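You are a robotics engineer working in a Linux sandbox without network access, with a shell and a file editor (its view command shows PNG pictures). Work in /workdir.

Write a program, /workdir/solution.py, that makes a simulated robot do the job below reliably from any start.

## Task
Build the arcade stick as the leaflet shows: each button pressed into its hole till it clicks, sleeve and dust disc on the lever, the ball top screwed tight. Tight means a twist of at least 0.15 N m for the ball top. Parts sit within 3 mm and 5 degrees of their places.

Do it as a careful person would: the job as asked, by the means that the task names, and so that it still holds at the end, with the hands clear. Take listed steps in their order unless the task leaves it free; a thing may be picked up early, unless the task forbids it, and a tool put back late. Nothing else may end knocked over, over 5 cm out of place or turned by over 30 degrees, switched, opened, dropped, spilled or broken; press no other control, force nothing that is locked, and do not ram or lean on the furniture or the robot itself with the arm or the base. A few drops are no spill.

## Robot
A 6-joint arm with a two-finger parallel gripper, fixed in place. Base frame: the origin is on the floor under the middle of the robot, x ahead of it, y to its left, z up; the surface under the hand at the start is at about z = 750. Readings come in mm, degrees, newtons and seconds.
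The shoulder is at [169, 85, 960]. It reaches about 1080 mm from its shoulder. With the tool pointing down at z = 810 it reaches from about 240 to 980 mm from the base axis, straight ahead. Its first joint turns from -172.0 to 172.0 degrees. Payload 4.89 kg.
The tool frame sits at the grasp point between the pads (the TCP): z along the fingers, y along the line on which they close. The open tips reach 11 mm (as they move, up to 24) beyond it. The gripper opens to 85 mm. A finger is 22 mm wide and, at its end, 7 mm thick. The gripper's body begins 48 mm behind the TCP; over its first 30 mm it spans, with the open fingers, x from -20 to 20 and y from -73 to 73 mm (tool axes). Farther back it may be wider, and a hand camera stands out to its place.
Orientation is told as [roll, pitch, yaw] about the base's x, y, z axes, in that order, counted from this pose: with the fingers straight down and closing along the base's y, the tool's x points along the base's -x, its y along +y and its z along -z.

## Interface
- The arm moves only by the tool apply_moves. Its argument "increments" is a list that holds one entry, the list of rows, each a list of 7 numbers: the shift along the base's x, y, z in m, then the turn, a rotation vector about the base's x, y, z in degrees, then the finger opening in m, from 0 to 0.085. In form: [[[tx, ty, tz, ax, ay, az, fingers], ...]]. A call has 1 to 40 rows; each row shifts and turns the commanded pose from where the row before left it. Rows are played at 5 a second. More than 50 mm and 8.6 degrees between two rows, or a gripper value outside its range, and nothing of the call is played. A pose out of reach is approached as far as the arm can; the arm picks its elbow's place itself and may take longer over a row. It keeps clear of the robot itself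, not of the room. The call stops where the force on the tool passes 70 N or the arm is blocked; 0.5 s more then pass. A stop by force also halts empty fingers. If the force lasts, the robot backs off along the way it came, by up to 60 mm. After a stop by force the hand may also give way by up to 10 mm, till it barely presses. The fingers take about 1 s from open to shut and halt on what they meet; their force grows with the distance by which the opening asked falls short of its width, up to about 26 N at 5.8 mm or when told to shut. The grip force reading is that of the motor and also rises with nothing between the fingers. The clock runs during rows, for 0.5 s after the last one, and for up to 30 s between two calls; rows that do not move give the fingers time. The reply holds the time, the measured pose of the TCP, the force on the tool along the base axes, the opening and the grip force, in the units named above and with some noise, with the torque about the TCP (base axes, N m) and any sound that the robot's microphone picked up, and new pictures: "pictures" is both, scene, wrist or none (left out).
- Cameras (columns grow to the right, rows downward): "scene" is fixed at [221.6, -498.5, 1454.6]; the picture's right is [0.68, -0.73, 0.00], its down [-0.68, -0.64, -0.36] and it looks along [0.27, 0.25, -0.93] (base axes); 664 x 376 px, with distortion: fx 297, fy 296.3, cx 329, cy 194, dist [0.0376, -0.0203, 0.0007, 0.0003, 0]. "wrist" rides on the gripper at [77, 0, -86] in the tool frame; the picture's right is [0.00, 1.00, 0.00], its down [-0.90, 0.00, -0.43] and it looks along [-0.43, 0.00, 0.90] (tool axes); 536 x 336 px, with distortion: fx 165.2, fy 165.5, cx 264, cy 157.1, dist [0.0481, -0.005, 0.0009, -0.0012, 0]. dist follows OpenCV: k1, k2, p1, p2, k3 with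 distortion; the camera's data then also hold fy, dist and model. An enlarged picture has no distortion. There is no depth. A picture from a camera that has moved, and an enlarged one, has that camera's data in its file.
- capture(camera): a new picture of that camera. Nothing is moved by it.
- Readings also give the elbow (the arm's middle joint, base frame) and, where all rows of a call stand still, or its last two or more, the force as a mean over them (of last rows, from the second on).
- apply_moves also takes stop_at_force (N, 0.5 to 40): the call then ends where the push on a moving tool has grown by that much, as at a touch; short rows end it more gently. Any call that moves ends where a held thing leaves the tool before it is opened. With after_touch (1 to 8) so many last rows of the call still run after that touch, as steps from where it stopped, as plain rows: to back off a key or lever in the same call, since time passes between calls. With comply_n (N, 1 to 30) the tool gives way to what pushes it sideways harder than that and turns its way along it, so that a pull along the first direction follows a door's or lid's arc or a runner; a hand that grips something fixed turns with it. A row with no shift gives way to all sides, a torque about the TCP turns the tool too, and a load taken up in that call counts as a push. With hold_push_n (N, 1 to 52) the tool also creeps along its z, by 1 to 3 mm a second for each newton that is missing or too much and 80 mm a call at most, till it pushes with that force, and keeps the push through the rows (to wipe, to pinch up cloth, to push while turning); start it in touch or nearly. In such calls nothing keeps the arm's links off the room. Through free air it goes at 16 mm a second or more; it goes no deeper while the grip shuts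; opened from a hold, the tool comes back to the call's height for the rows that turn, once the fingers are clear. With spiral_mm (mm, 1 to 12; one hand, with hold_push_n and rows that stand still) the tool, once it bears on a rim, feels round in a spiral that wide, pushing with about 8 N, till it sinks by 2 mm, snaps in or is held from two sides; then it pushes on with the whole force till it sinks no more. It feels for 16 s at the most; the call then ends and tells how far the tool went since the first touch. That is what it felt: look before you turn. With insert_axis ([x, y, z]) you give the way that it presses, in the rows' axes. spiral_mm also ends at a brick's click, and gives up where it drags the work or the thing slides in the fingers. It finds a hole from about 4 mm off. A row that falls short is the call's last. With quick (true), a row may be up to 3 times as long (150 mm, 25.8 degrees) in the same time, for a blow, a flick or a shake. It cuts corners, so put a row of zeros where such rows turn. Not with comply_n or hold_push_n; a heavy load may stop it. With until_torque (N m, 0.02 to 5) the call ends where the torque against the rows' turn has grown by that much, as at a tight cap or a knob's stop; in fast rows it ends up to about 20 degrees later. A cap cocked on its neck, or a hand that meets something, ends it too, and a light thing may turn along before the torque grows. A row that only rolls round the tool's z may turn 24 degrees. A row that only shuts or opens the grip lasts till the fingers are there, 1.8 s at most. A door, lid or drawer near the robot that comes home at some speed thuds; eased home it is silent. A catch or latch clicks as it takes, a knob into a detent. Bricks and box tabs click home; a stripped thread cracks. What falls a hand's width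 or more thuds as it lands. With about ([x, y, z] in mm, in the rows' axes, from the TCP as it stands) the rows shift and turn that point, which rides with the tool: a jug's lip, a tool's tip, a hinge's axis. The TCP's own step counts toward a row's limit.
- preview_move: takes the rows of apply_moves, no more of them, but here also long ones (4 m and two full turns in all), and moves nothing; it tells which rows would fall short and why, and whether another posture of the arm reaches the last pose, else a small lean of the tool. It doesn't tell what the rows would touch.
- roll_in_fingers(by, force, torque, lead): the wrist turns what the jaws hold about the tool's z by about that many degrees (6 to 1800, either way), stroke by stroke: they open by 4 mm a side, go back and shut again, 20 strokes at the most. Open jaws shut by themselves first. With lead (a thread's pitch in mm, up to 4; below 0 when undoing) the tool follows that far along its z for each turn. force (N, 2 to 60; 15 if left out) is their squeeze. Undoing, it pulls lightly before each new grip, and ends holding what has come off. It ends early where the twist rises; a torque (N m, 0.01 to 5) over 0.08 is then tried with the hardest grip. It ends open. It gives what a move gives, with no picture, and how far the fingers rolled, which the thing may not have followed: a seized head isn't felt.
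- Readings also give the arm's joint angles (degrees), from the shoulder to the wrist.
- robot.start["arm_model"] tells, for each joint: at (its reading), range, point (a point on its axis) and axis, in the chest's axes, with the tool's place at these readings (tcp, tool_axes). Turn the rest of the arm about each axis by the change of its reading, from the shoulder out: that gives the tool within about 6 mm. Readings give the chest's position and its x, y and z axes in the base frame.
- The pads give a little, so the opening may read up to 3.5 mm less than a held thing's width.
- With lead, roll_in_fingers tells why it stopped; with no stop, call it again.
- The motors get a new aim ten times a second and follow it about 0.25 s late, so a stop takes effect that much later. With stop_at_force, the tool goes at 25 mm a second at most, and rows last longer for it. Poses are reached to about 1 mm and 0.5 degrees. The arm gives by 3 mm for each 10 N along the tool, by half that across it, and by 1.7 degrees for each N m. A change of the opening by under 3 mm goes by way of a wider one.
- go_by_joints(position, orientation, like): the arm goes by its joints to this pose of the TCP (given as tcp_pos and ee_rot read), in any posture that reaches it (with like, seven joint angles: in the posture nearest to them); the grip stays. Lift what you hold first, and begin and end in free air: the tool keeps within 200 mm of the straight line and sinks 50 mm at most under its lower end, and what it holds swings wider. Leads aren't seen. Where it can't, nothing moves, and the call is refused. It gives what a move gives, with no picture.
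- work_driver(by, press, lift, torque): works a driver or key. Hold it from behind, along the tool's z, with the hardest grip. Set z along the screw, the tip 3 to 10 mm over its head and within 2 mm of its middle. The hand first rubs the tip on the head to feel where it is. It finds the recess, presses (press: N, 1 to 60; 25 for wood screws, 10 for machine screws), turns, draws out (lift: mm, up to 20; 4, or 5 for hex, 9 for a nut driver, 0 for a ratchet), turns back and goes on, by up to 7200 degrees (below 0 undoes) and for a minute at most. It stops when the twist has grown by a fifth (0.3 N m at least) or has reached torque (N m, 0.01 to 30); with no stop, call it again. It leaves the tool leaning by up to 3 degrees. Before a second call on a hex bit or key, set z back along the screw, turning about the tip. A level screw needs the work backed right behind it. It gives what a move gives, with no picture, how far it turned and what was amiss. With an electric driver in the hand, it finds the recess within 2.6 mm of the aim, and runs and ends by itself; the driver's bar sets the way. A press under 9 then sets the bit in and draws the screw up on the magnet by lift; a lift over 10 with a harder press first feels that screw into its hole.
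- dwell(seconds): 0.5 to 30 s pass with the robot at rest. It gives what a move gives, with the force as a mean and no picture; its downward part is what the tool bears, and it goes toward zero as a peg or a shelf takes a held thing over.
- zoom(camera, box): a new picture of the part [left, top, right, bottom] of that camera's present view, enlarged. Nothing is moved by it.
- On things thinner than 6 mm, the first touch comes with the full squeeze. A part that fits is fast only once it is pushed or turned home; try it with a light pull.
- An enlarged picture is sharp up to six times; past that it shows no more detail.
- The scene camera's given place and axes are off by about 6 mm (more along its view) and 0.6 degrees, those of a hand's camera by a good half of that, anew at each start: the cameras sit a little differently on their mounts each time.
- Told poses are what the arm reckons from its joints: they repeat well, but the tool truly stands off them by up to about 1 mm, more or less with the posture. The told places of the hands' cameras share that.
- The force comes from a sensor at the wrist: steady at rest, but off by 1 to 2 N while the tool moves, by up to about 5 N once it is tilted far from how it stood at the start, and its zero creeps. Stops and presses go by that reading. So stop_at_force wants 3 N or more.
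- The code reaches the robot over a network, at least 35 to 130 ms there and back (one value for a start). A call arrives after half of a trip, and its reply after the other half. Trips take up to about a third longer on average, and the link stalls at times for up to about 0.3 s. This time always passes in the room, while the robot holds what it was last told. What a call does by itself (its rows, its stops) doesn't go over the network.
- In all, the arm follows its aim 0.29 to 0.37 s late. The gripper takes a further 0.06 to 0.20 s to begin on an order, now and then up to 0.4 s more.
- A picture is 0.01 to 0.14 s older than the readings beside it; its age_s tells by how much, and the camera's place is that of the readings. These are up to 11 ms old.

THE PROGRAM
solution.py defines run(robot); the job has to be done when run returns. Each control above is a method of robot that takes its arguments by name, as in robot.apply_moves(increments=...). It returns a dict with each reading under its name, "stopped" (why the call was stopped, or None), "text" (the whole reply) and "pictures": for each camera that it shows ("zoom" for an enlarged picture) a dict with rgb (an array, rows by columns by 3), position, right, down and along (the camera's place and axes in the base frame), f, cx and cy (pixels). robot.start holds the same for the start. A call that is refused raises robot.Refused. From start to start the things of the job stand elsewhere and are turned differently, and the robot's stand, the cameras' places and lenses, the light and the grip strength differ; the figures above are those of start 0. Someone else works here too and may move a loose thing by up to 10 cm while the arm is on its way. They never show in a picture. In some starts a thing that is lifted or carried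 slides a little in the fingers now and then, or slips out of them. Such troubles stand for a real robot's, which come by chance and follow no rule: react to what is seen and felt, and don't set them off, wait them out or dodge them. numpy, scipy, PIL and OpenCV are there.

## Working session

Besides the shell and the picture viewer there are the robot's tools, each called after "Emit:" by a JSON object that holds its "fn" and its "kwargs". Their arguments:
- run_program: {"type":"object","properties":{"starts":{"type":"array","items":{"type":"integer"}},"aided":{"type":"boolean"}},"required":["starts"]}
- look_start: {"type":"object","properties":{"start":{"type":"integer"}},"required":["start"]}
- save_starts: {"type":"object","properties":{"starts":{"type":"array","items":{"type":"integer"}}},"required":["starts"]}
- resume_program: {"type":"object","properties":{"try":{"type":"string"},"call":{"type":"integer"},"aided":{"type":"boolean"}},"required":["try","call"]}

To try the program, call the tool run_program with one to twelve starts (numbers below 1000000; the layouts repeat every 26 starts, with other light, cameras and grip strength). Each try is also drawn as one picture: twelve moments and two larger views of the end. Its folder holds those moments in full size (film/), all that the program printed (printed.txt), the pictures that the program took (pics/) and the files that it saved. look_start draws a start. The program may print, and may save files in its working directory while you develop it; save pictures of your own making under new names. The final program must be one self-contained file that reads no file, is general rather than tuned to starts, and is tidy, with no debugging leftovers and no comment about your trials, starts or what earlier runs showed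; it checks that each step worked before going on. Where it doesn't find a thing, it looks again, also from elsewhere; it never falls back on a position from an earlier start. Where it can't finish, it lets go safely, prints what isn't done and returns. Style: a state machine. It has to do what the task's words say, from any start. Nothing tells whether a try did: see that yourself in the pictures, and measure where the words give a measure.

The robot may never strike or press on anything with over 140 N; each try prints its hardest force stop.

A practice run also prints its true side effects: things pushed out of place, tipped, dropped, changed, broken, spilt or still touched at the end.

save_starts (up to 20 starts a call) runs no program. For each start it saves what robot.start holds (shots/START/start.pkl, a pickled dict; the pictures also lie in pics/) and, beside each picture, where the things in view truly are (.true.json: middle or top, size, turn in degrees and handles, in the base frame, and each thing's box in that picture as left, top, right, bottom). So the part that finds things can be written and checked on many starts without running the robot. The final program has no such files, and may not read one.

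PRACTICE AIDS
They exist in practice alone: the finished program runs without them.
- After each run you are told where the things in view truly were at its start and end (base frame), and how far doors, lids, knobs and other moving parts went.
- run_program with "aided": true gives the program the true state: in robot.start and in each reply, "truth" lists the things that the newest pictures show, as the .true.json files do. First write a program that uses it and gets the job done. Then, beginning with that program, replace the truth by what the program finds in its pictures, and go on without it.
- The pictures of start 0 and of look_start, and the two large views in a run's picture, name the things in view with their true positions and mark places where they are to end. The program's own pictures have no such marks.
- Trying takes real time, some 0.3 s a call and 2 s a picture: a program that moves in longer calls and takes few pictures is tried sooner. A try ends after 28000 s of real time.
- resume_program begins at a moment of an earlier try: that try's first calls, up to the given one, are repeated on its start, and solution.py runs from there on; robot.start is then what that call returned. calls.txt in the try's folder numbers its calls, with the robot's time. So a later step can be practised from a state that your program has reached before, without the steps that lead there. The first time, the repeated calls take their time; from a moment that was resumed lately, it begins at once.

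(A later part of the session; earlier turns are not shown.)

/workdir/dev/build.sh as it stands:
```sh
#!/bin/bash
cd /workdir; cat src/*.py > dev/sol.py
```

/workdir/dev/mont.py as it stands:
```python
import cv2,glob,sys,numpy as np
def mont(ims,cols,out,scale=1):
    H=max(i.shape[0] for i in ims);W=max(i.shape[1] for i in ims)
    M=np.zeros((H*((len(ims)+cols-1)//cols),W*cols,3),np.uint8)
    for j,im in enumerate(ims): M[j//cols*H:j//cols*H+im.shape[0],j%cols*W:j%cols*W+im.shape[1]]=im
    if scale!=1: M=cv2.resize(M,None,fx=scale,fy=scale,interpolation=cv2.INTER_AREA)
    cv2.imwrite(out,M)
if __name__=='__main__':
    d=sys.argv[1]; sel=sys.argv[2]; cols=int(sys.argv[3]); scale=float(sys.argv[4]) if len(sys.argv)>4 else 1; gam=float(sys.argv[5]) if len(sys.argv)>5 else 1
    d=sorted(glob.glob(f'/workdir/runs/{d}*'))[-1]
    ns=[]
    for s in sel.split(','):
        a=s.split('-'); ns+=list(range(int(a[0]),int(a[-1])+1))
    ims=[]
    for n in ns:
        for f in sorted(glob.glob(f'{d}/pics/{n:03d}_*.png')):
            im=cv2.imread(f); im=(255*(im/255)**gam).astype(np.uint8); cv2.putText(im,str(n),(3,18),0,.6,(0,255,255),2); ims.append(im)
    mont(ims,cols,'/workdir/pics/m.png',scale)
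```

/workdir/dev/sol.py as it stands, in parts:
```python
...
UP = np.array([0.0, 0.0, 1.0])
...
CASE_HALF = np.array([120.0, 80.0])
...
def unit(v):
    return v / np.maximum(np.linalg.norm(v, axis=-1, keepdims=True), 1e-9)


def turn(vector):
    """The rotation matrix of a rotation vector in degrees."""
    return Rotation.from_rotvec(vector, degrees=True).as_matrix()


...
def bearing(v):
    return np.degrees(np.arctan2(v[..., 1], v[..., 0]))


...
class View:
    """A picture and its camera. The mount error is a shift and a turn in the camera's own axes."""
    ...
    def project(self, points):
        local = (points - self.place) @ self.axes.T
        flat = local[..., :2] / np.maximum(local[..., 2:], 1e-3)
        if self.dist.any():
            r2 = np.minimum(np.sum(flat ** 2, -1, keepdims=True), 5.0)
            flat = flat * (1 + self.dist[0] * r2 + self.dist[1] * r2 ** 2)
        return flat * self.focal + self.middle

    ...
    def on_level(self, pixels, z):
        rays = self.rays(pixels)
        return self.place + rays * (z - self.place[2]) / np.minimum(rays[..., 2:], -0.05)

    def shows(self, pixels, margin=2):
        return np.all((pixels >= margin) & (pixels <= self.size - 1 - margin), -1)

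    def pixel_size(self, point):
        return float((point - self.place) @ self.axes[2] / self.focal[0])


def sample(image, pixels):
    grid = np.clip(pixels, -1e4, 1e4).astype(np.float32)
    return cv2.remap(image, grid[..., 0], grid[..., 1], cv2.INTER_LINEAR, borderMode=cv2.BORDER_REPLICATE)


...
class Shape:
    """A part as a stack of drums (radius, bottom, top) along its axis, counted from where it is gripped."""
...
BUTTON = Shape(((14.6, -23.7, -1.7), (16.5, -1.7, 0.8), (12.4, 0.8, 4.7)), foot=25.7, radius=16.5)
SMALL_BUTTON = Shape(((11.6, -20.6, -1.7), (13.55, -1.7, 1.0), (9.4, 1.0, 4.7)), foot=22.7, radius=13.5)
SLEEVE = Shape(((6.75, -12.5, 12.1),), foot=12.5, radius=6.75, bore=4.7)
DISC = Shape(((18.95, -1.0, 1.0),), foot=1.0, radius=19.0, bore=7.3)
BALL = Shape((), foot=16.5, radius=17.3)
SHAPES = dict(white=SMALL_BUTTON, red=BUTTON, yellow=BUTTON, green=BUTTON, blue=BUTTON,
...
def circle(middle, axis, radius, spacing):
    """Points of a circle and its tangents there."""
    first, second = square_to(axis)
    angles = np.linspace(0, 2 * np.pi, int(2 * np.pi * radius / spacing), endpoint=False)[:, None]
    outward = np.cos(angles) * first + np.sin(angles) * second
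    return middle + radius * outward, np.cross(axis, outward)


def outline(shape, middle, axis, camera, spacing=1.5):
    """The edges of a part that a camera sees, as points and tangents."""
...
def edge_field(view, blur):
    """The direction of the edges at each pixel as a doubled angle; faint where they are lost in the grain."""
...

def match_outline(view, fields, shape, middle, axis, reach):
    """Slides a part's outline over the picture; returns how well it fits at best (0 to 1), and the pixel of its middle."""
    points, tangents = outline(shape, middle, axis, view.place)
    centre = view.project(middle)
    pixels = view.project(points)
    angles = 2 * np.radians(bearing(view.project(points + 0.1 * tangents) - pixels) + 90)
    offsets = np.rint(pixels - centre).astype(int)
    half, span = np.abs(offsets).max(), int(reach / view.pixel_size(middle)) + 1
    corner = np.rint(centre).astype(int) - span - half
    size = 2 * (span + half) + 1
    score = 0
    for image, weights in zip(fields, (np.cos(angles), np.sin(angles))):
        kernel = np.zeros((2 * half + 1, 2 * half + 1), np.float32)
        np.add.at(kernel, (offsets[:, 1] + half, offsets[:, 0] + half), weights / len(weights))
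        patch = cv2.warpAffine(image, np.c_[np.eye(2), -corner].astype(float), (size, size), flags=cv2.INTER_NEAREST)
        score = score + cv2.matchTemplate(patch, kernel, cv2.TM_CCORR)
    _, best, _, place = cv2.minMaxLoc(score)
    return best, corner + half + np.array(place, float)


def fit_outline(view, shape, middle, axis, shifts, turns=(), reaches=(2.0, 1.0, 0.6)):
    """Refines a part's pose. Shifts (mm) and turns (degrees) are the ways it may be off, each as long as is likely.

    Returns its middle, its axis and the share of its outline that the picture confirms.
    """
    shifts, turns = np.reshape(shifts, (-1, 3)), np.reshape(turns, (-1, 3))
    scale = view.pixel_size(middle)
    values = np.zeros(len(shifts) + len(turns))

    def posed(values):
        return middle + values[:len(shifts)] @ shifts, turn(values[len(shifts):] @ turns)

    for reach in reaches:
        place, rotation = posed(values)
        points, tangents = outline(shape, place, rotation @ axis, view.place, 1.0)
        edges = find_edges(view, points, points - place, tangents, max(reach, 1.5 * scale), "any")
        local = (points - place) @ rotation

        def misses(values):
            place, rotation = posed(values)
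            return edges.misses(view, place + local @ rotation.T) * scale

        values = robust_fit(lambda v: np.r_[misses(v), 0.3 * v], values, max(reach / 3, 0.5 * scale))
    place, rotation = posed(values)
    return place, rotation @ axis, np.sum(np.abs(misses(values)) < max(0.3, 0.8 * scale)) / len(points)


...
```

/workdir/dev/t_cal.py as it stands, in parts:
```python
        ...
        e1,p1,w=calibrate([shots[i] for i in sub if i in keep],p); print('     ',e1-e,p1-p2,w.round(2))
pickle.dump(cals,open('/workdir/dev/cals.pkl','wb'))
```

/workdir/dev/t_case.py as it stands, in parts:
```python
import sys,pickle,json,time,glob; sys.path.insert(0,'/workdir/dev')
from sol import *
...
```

View /workdir/pics/m.png

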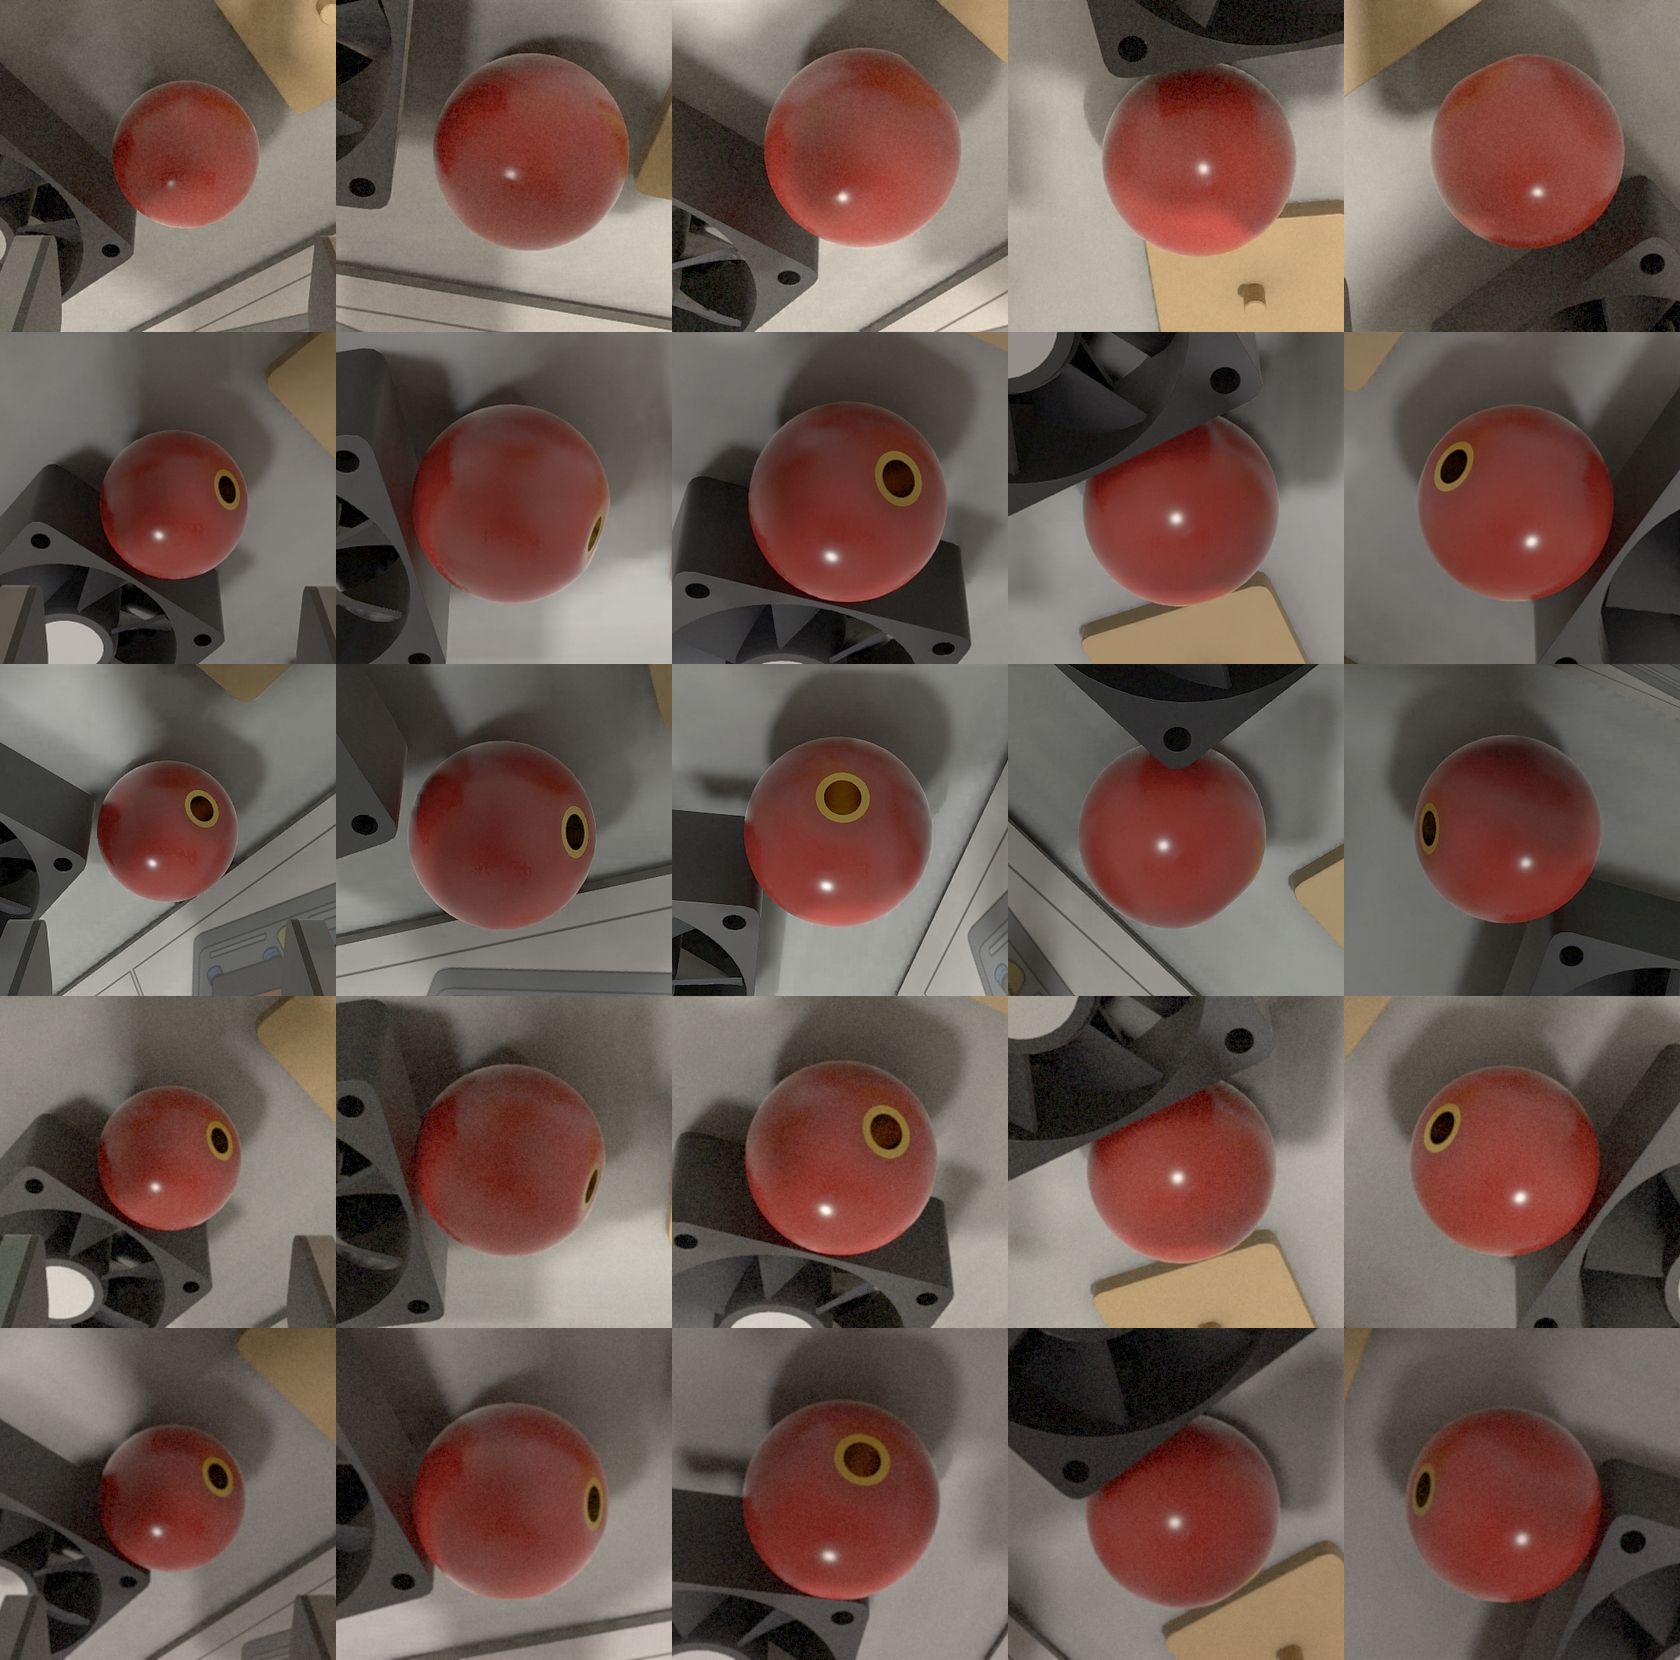

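```bash
cd /workdir && python3 - <<'E'
t=open('src/e_parts.py').read()
t=t.replace("BALL = Shape((), foot=16.5, radius=17.3)","BALL = Shape((), foot=16.2, radius=17.35)")
a=t.index('def match_outline'); b=t.index('def fit_outline')
t=t[:a]+'''def match_outline(view, fields, shape, middle, axis, reach, least=0.4):
    """Slides a part's outline over the picture. Returns the places where it fits, each with how well (0 to 1)."""
    points, tangents = outline(shape, middle, axis, view.place)
    centre = view.project(middle)
    pixels = view.project(points)
    angles = 2 * np.radians(bearing(view.project(points + 0.1 * tangents) - pixels) + 90)
    offsets = np.rint(pixels - centre).astype(int)
    half, span = np.abs(offsets).max(), int(reach / view.pixel_size(middle)) + 2
    corner = np.rint(centre).astype(int) - span - half
    size = 2 * (span + half) + 1
    score = 0
    for image, weights in zip(fields, (np.cos(angles), np.sin(angles))):
        kernel = np.zeros((2 * half + 1, 2 * half + 1), np.float32)
        np.add.at(kernel, (offsets[:, 1] + half, offsets[:, 0] + half), weights / len(weights))
        patch = cv2.warpAffine(image, np.c_[np.eye(2), -corner].astype(float), (size, size), flags=cv2.INTER_NEAREST)
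        score = score + cv2.matchTemplate(patch, kernel, cv2.TM_CCORR)
    rows, columns = np.nonzero((score >= least) & (score == maximum_filter(score, half)))
    places = view.on_level(corner + half + np.c_[columns, rows], middle[2])
    return list(zip(score[rows, columns].tolist(), places))


'''+t[b:]
open('src/e_parts.py','w').write(t)
E
dev/build.sh; cat > /tmp/e.py <<'E'
import sys,pickle,json,time,glob; sys.path.insert(0,'/workdir/dev')
from sol import *
from mont import mont
np.set_printoptions(precision=2,suppress=True,linewidth=200)
cals=pickle.load(open('/workdir/dev/cals.pkl','rb'))
def kind(n): return {'small':'white','lever':'sleeve','dust':'disc'}.get(n.split()[0],n.split()[0])
def tint(view,shape,middle,axis):
    if shape is BALL: pts=circle(middle,unit(view.place-middle),8,1.5)[0]
    else:
        radius,_,top=shape.drums[-1]
        pts=circle(middle+top*axis,axis,(radius+shape.bore)/2,1.)[0]
    around=circle(middle,unit(view.place-middle),shape.radius+16,3)[0]
    im=view.rgb.astype(np.float32)
    return np.median(sample(im,view.project(pts)[None])[0],0),np.median(sample(im,view.project(around)[None])[0],0),np.median(im.reshape(-1,3),0)
out=[]
for d,(e,p) in cals.items():
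    L=pickle.load(open(d,'rb')); s=int(d.split('start')[1].split('/')[0])
    T=json.load(open(f'/workdir/shots/{s}/pics/000_scene.true.json'))
    T=[t for t in T+[x for l in L for x in l['truth']] if t['name'].endswith(('button','sleeve','disc','top'))]
    for i,l in enumerate(L):
        if l['tag']!='survey': continue
        v=View(l['pic'],e); F=edge_field(v,1.0); t0=time.time()
        for name,sh,lift in(('B',BUTTON,0),('S',SMALL_BUTTON,0),('sl',SLEEVE,0),('D',DISC,13),('ball',BALL,2.5)):
            z=p[2]-50+sh.foot+lift; C=[]
            for u in np.arange(34,536,67):
                for w in np.arange(33,332,67):
                    m=v.on_level(np.array([u,w]),z)
                    if np.linalg.norm((m-p[:3])[:2])>650: continue
                    C+=match_outline(v,F,sh,m,UP,35*v.pixel_size(m),.42)
            C.sort(key=lambda c:-c[0]); K=[]
            for sc,m in C:
                if all(np.linalg.norm(m-k)>8 for k in K) and v.shows(v.project(m),10):
                    K.append(m)
                    m2,_,share=fit_outline(v,sh,m,UP,np.diag([5,5,.01]),reaches=(1.5,))
                    tr=[kind(t['name']) for t in T if np.linalg.norm(t['centre'][:2]-m2[:2])<10]
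                    out.append(dict(s=s,i=i,shape=name,sc=sc,share=share,m=m2,true=tr[0] if tr else None,col=tint(v,sh,m2,UP),px=v.project(m2),ps=v.pixel_size(m2),crop=cv2.getRectSubPix(v.rgb,(60,60),tuple(v.project(m2)))))
    print(s,time.time()-t0,len(out))
pickle.dump(out,open('/tmp/det.pkl','wb'))
E
python3 /tmp/e.py; cat > /tmp/f.py <<'E'
import pickle,numpy as np,colorsys,collections
np.set_printoptions(precision=2,suppress=True,linewidth=200)
O=pickle.load(open('/tmp/det.pkl','rb'))
G=collections.defaultdict(list)
for o in O:
    c,a,w=o['col']; c2=c/w*w.mean(); h,s,v=colorsys.rgb_to_hsv(*c2); h=(h*360+30)%360-30
    G[o['shape'],o['true']].append([o['sc'],o['share'],h,s,c.mean()/a.mean()])
for k in sorted(G,key=str):
    A=np.array(G[k]); print(k,len(A),*[np.percentile(A[:,j],[0,10,50,90,100]) for j in range(5)])
E
python3 /tmp/f.py
```

```text
Traceback (most recent call last):
  File "/tmp/e.py", line 19, in <module>
    T=[t for t in T+[x for l in L for x in l['truth']] if t['name'].endswith(('button','sleeve','disc','top'))]
                  ~^~~~~~~~~~~~~~~~~~~~~~~~~~~~~~~~~~~
TypeError: unsupported operand type(s) for +: 'dict' and 'list'
Traceback (most recent call last):
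  File "/tmp/f.py", line 3, in <module>
    O=pickle.load(open('/tmp/det.pkl','rb'))
                  ~~~~^^^^^^^^^^^^^^^^^^^^^
FileNotFoundError: [Errno 2] No such file or directory: '/tmp/det.pkl'
```

```bash
cd /workdir && sed -i "s/000_scene.true.json'))/000_scene.true.json'))['things']/" /tmp/e.py && python3 /tmp/e.py && python3 /tmp/f.py
```

```text
13 0.2819979190826416 270
1 0.5599043369293213 686
11 0.29453539848327637 986
14 0.7110521793365479 1438
19 0.33891797065734863 1748
2 0.4633040428161621 2143
20 0.5342411994934082 2453
23 0.44668030738830566 2791
3 0.3718602657318115 3132
5 0.35885024070739746 3468
9 0.6021678447723389 3842
('B', 'ball') 17 [0.42 0.45 0.54 0.68 0.73] [0.16 0.24 0.32 0.37 0.38] [-0.55  0.39  2.18  2.84  2.95] [0.7  0.71 0.75 0.76 0.76] [0.52 0.53 0.6  0.68 0.71]
('B', 'blue') 64 [0.55 0.74 0.8  0.84 0.88] [0.29 0.54 0.68 0.73 0.75] [218.45 218.8  219.22 219.79 221.66] [0.7  0.71 0.73 0.75 0.77] [0.58 0.59 0.66 0.7  0.73]
('B', 'disc') 3 [0.54 0.55 0.58 0.59 0.6 ] [0.25 0.27 0.32 0.33 0.33] [241.46 256.62 317.27 324.77 326.64] [0.05 0.05 0.05 0.06 0.06] [0.26 0.27 0.28 0.29 0.29]
('B', 'green') 58 [0.65 0.69 0.77 0.81 0.87] [0.51 0.55 0.65 0.72 0.74] [134.94 136.06 137.58 138.74 144.53] [0.56 0.63 0.64 0.66 0.68] [0.51 0.51 0.54 0.57 0.6 ]
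('B', 'red') 59 [0.6  0.73 0.78 0.83 0.86] [0.43 0.57 0.67 0.73 0.75] [-0.57  1.01  1.88  2.65  3.24] [0.7  0.72 0.74 0.76 0.78] [0.56 0.58 0.62 0.66 0.76]
('B', 'white') 44 [0.42 0.43 0.48 0.56 0.64] [0.21 0.24 0.29 0.39 0.46] [ -3.51  29.44 220.79 256.76 327.34] [0.   0.01 0.02 0.04 0.09] [1.26 1.3  1.33 1.39 1.43]
('B', 'yellow') 60 [0.43 0.76 0.81 0.86 0.89] [0.22 0.55 0.65 0.72 0.75] [44.27 45.05 46.2  47.38 48.96] [0.83 0.84 0.85 0.86 0.87] [0.73 0.89 0.94 0.98 1.04]
('B', None) 471 [0.42 0.45 0.58 0.72 0.94] [0.07 0.25 0.41 0.58 0.83] [-18.03  42.35 132.92 212.22 328.33] [0.01 0.09 0.37 0.58 0.77] [0.01 0.05 0.24 0.63 1.54]
('D', 'ball') 17 [0.42 0.44 0.49 0.62 0.68] [0.22 0.23 0.32 0.42 0.58] [0.43 1.85 3.07 6.67 7.35] [0.57 0.58 0.67 0.74 0.76] [0.38 0.38 0.43 0.56 0.56]
('D', 'blue') 30 [0.43 0.43 0.47 0.62 0.71] [0.12 0.19 0.26 0.37 0.41] [212.34 213.65 217.9  220.19 220.4 ] [0.44 0.49 0.61 0.72 0.76] [0.39 0.4  0.5  0.56 0.6 ]
('D', 'disc') 28 [0.6  0.73 0.77 0.83 0.85] [0.43 0.49 0.71 0.75 0.78] [ 32.09 222.81 234.93 262.   296.6 ] [0.   0.02 0.06 0.13 0.18] [0.23 0.24 0.27 0.31 0.32]
('D', 'green') 15 [0.42 0.43 0.46 0.55 0.56] [0.16 0.17 0.3  0.43 0.48] [132.1  133.56 137.7  140.68 142.17] [0.3  0.4  0.5  0.59 0.65] [0.37 0.38 0.42 0.46 0.49]
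('D', 'red') 17 [0.43 0.43 0.49 0.67 0.69] [0.17 0.19 0.28 0.4  0.46] [1.   1.26 2.38 3.77 4.98] [0.39 0.43 0.58 0.77 0.79] [0.35 0.4  0.46 0.53 0.56]
('D', 'white') 6 [0.42 0.44 0.46 0.5  0.53] [0.3  0.3  0.32 0.36 0.38] [ 38.22  42.87  87.18 198.69 202.59] [0.01 0.01 0.02 0.04 0.05] [0.73 0.75 0.84 0.88 0.9 ]
('D', 'yellow') 28 [0.42 0.44 0.48 0.57 0.61] [0.15 0.21 0.28 0.37 0.44] [38.74 41.15 45.14 48.09 51.05] [0.44 0.58 0.73 0.85 0.89] [0.47 0.55 0.68 0.84 0.9 ]
('D', None) 653 [0.42 0.44 0.54 0.65 0.8 ] [0.08 0.22 0.38 0.59 0.79] [-19.23   5.18 136.78 220.02 319.19] [0.01 0.07 0.43 0.74 0.93] [0.02 0.12 0.43 0.93 1.82]
('S', 'ball') 12 [0.42 0.46 0.51 0.59 0.62] [0.14 0.18 0.26 0.34 0.35] [1.12 1.52 2.31 2.64 2.9 ] [0.73 0.74 0.75 0.77 0.77] [0.5  0.54 0.6  0.75 0.81]
('S', 'blue') 66 [0.45 0.53 0.63 0.74 0.81] [0.21 0.23 0.32 0.42 0.46] [216.89 218.76 219.18 219.61 221.6 ] [0.7  0.71 0.73 0.76 0.78] [0.59 0.6  0.67 0.73 0.84]
('S', 'disc') 3 [0.43 0.43 0.44 0.45 0.45] [0.33 0.33 0.34 0.39 0.4 ] [221.76 232.72 276.56 285.16 287.32] [0.01 0.01 0.02 0.04 0.04] [0.28 0.28 0.29 0.29 0.29]
('S', 'green') 58 [0.48 0.54 0.61 0.71 0.74] [0.19 0.27 0.35 0.44 0.51] [134.7  136.22 137.45 138.78 144.22] [0.57 0.63 0.64 0.66 0.67] [0.51 0.52 0.55 0.59 0.67]
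('S', 'red') 62 [0.47 0.53 0.63 0.73 0.8 ] [0.19 0.24 0.33 0.43 0.48] [-0.57  0.96  2.01  2.71  3.57] [0.64 0.72 0.74 0.76 0.77] [0.56 0.59 0.65 0.72 0.75]
('S', 'white') 63 [0.57 0.66 0.71 0.77 0.78] [0.45 0.6  0.67 0.72 0.75] [-27.05  29.03 223.7  264.31 299.28] [0.   0.01 0.03 0.05 0.11] [1.3  1.33 1.37 1.43 1.47]
('S', 'yellow') 59 [0.53 0.61 0.67 0.76 0.79] [0.2  0.26 0.33 0.44 0.51] [44.4  45.06 46.16 47.42 48.91] [0.83 0.84 0.85 0.86 0.87] [0.72 0.9  0.95 1.02 1.16]
('S', None) 499 [0.42 0.43 0.48 0.62 0.78] [0.14 0.21 0.32 0.46 0.67] [-15.34  32.05 129.91 215.56 315.65] [0.01 0.16 0.45 0.68 0.8 ] [0.01 0.06 0.34 0.78 2.08]
('ball', 'ball') 24 [0.43 0.61 0.8  0.93 0.96] [0.23 0.35 0.53 0.88 0.94] [-0.28  1.01  2.09  3.14  3.97] [0.67 0.71 0.74 0.77 0.78] [0.42 0.44 0.51 0.57 0.66]
('ball', 'blue') 74 [0.42 0.53 0.69 0.82 0.92] [0.09 0.24 0.37 0.51 0.63] [217.65 218.51 219.34 221.17 225.48] [0.62 0.65 0.72 0.74 0.77] [0.37 0.4  0.56 0.66 0.72]
('ball', 'disc') 18 [0.48 0.61 0.85 0.93 0.95] [0.16 0.3  0.44 0.55 0.61] [-19.59 -17.53 232.28 285.73 324.96] [0.02 0.02 0.05 0.12 0.15] [0.2  0.24 0.26 0.29 0.3 ]
('ball', 'green') 70 [0.45 0.51 0.64 0.74 0.82] [0.11 0.2  0.36 0.51 0.66] [127.05 129.68 136.56 139.83 141.57] [0.49 0.53 0.6  0.65 0.67] [0.3  0.34 0.44 0.51 0.59]
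('ball', 'red') 70 [0.43 0.51 0.65 0.78 0.89] [0.13 0.24 0.35 0.52 0.57] [-1.23  0.48  1.71  2.87  4.22] [0.59 0.66 0.71 0.74 0.76] [0.31 0.38 0.49 0.59 0.64]
('ball', 'sleeve') 1 [0.45 0.45 0.45 0.45 0.45] [0.31 0.31 0.31 0.31 0.31] [109.72 109.72 109.72 109.72 109.72] [0.03 0.03 0.03 0.03 0.03] [0.89 0.89 0.89 0.89 0.89]
('ball', 'white') 60 [0.42 0.53 0.62 0.7  0.78] [0.19 0.32 0.4  0.47 0.65] [-23.67  17.39 103.88 233.55 309.41] [0.01 0.01 0.03 0.06 0.1 ] [0.64 0.75 0.91 1.12 1.21]
('ball', 'yellow') 66 [0.49 0.58 0.71 0.8  0.86] [0.15 0.22 0.36 0.51 0.62] [39.67 42.85 45.85 47.14 48.68] [0.71 0.78 0.83 0.85 0.87] [0.57 0.65 0.81 0.92 0.95]
('ball', None) 637 [0.42 0.44 0.59 0.93 1.  ] [0.09 0.31 0.46 0.69 0.82] [-28.17  34.49 136.98 225.2  328.95] [0.   0.05 0.31 0.52 0.83] [0.01 0.07 0.33 0.95 2.94]
('sl', 'ball') 2 [0.42 0.42 0.42 0.42 0.42] [0.24 0.24 0.28 0.31 0.32] [1.47 1.58 2.03 2.47 2.58] [0.7  0.71 0.73 0.75 0.76] [0.58 0.6  0.67 0.74 0.76]
('sl', 'blue') 1 [0.43 0.43 0.43 0.43 0.43] [0.24 0.24 0.24 0.24 0.24] [219.75 219.75 219.75 219.75 219.75] [0.68 0.68 0.68 0.68 0.68] [0.74 0.74 0.74 0.74 0.74]
('sl', 'disc') 2 [0.43 0.44 0.45 0.47 0.47] [0.42 0.42 0.43 0.43 0.43] [30.19 31.76 38.01 44.26 45.83] [0.07 0.11 0.29 0.46 0.51] [0.17 0.18 0.22 0.27 0.28]
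('sl', 'green') 2 [0.43 0.43 0.43 0.44 0.44] [0.27 0.28 0.34 0.4  0.41] [136.96 136.97 136.99 137.02 137.03] [0.58 0.58 0.59 0.6  0.6 ] [0.5  0.51 0.53 0.55 0.55]
('sl', 'red') 2 [0.44 0.44 0.44 0.45 0.45] [0.26 0.27 0.3  0.34 0.35] [1.5  1.53 1.65 1.77 1.8 ] [0.72 0.72 0.72 0.72 0.72] [0.56 0.59 0.7  0.81 0.83]
('sl', 'sleeve') 30 [0.82 0.83 0.89 0.92 0.94] [0.47 0.53 0.63 0.69 0.8 ] [-27.8    5.71 121.13 249.43 312.86] [0.   0.01 0.04 0.08 0.11] [0.22 0.24 0.32 0.48 0.56]
('sl', None) 391 [0.42 0.43 0.47 0.6  0.76] [0.13 0.26 0.37 0.49 0.59] [-14.19   6.01 129.98 224.93 303.  ] [0.   0.04 0.49 0.65 0.75] [0.01 0.18 0.66 1.08 2.67]
```

```bash
cd /workdir && cat > /tmp/g.py <<'E'
import sys,pickle,numpy as np,colorsys,collections; sys.path.insert(0,'/workdir/dev')
from sol import *
from mont import mont
import json
O=pickle.load(open('/tmp/det.pkl','rb'))
ims=[];G=collections.defaultdict(list)
for o in O:
    c,a,w=o['col']; c2=c/w*w.mean(); h,s,v=colorsys.rgb_to_hsv(*c2); h=(h*360+30)%360-30; b=c.mean()/a.mean()
    col=None
    if s<.22: col='white' if b>1.12 else 'black' if .1<b<.7 else None
    elif s>.45:
        for n,hh in dict(red=2,yellow=46,green=137,blue=219).items():
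            if abs(h-hh)<14 and .35<b<1.3: col=n
    k={('B','red'):'red',('B','yellow'):'yellow',('B','green'):'green',('B','blue'):'blue',('S','white'):'white',('sl','black'):'sleeve',('D','black'):'disc',('ball','red'):'ball'}.get((o['shape'],col))
    if not k: continue
    C=[t for t in json.load(open(f"shots/{o['s']}/pics/000_scene.true.json"))['things'] if 'case' in t['name']][0]
    q=turn(UP*-C['yaw'])@(o['m']-C['centre'])
    if (abs(q[:2])<CASE_HALF+12).all(): continue
    bad=k!=o['true']
    if (bad and o['sc']>.52 and not(k=='ball' and o['true']=='red')) or (not bad and (o['sc']<.62 or o['share']<.45)):
        im=cv2.resize((255*(o['crop'][...,::-1]/255)**.6).astype(np.uint8),(150,150))
        cv2.putText(im,f"{k} {o['sc']:.2f} {o['share']:.2f}",(2,12),0,.42,(0,0,255) if bad else (0,255,0),1); cv2.putText(im,f"{o['s']} {o['i']} {o['px'].round()}",(2,145),0,.42,(0,255,255),1); ims.append(im)
mont(ims,11,'pics/m.png'); print(len(ims))
E
python3 /tmp/g.py
```

```text
33
```

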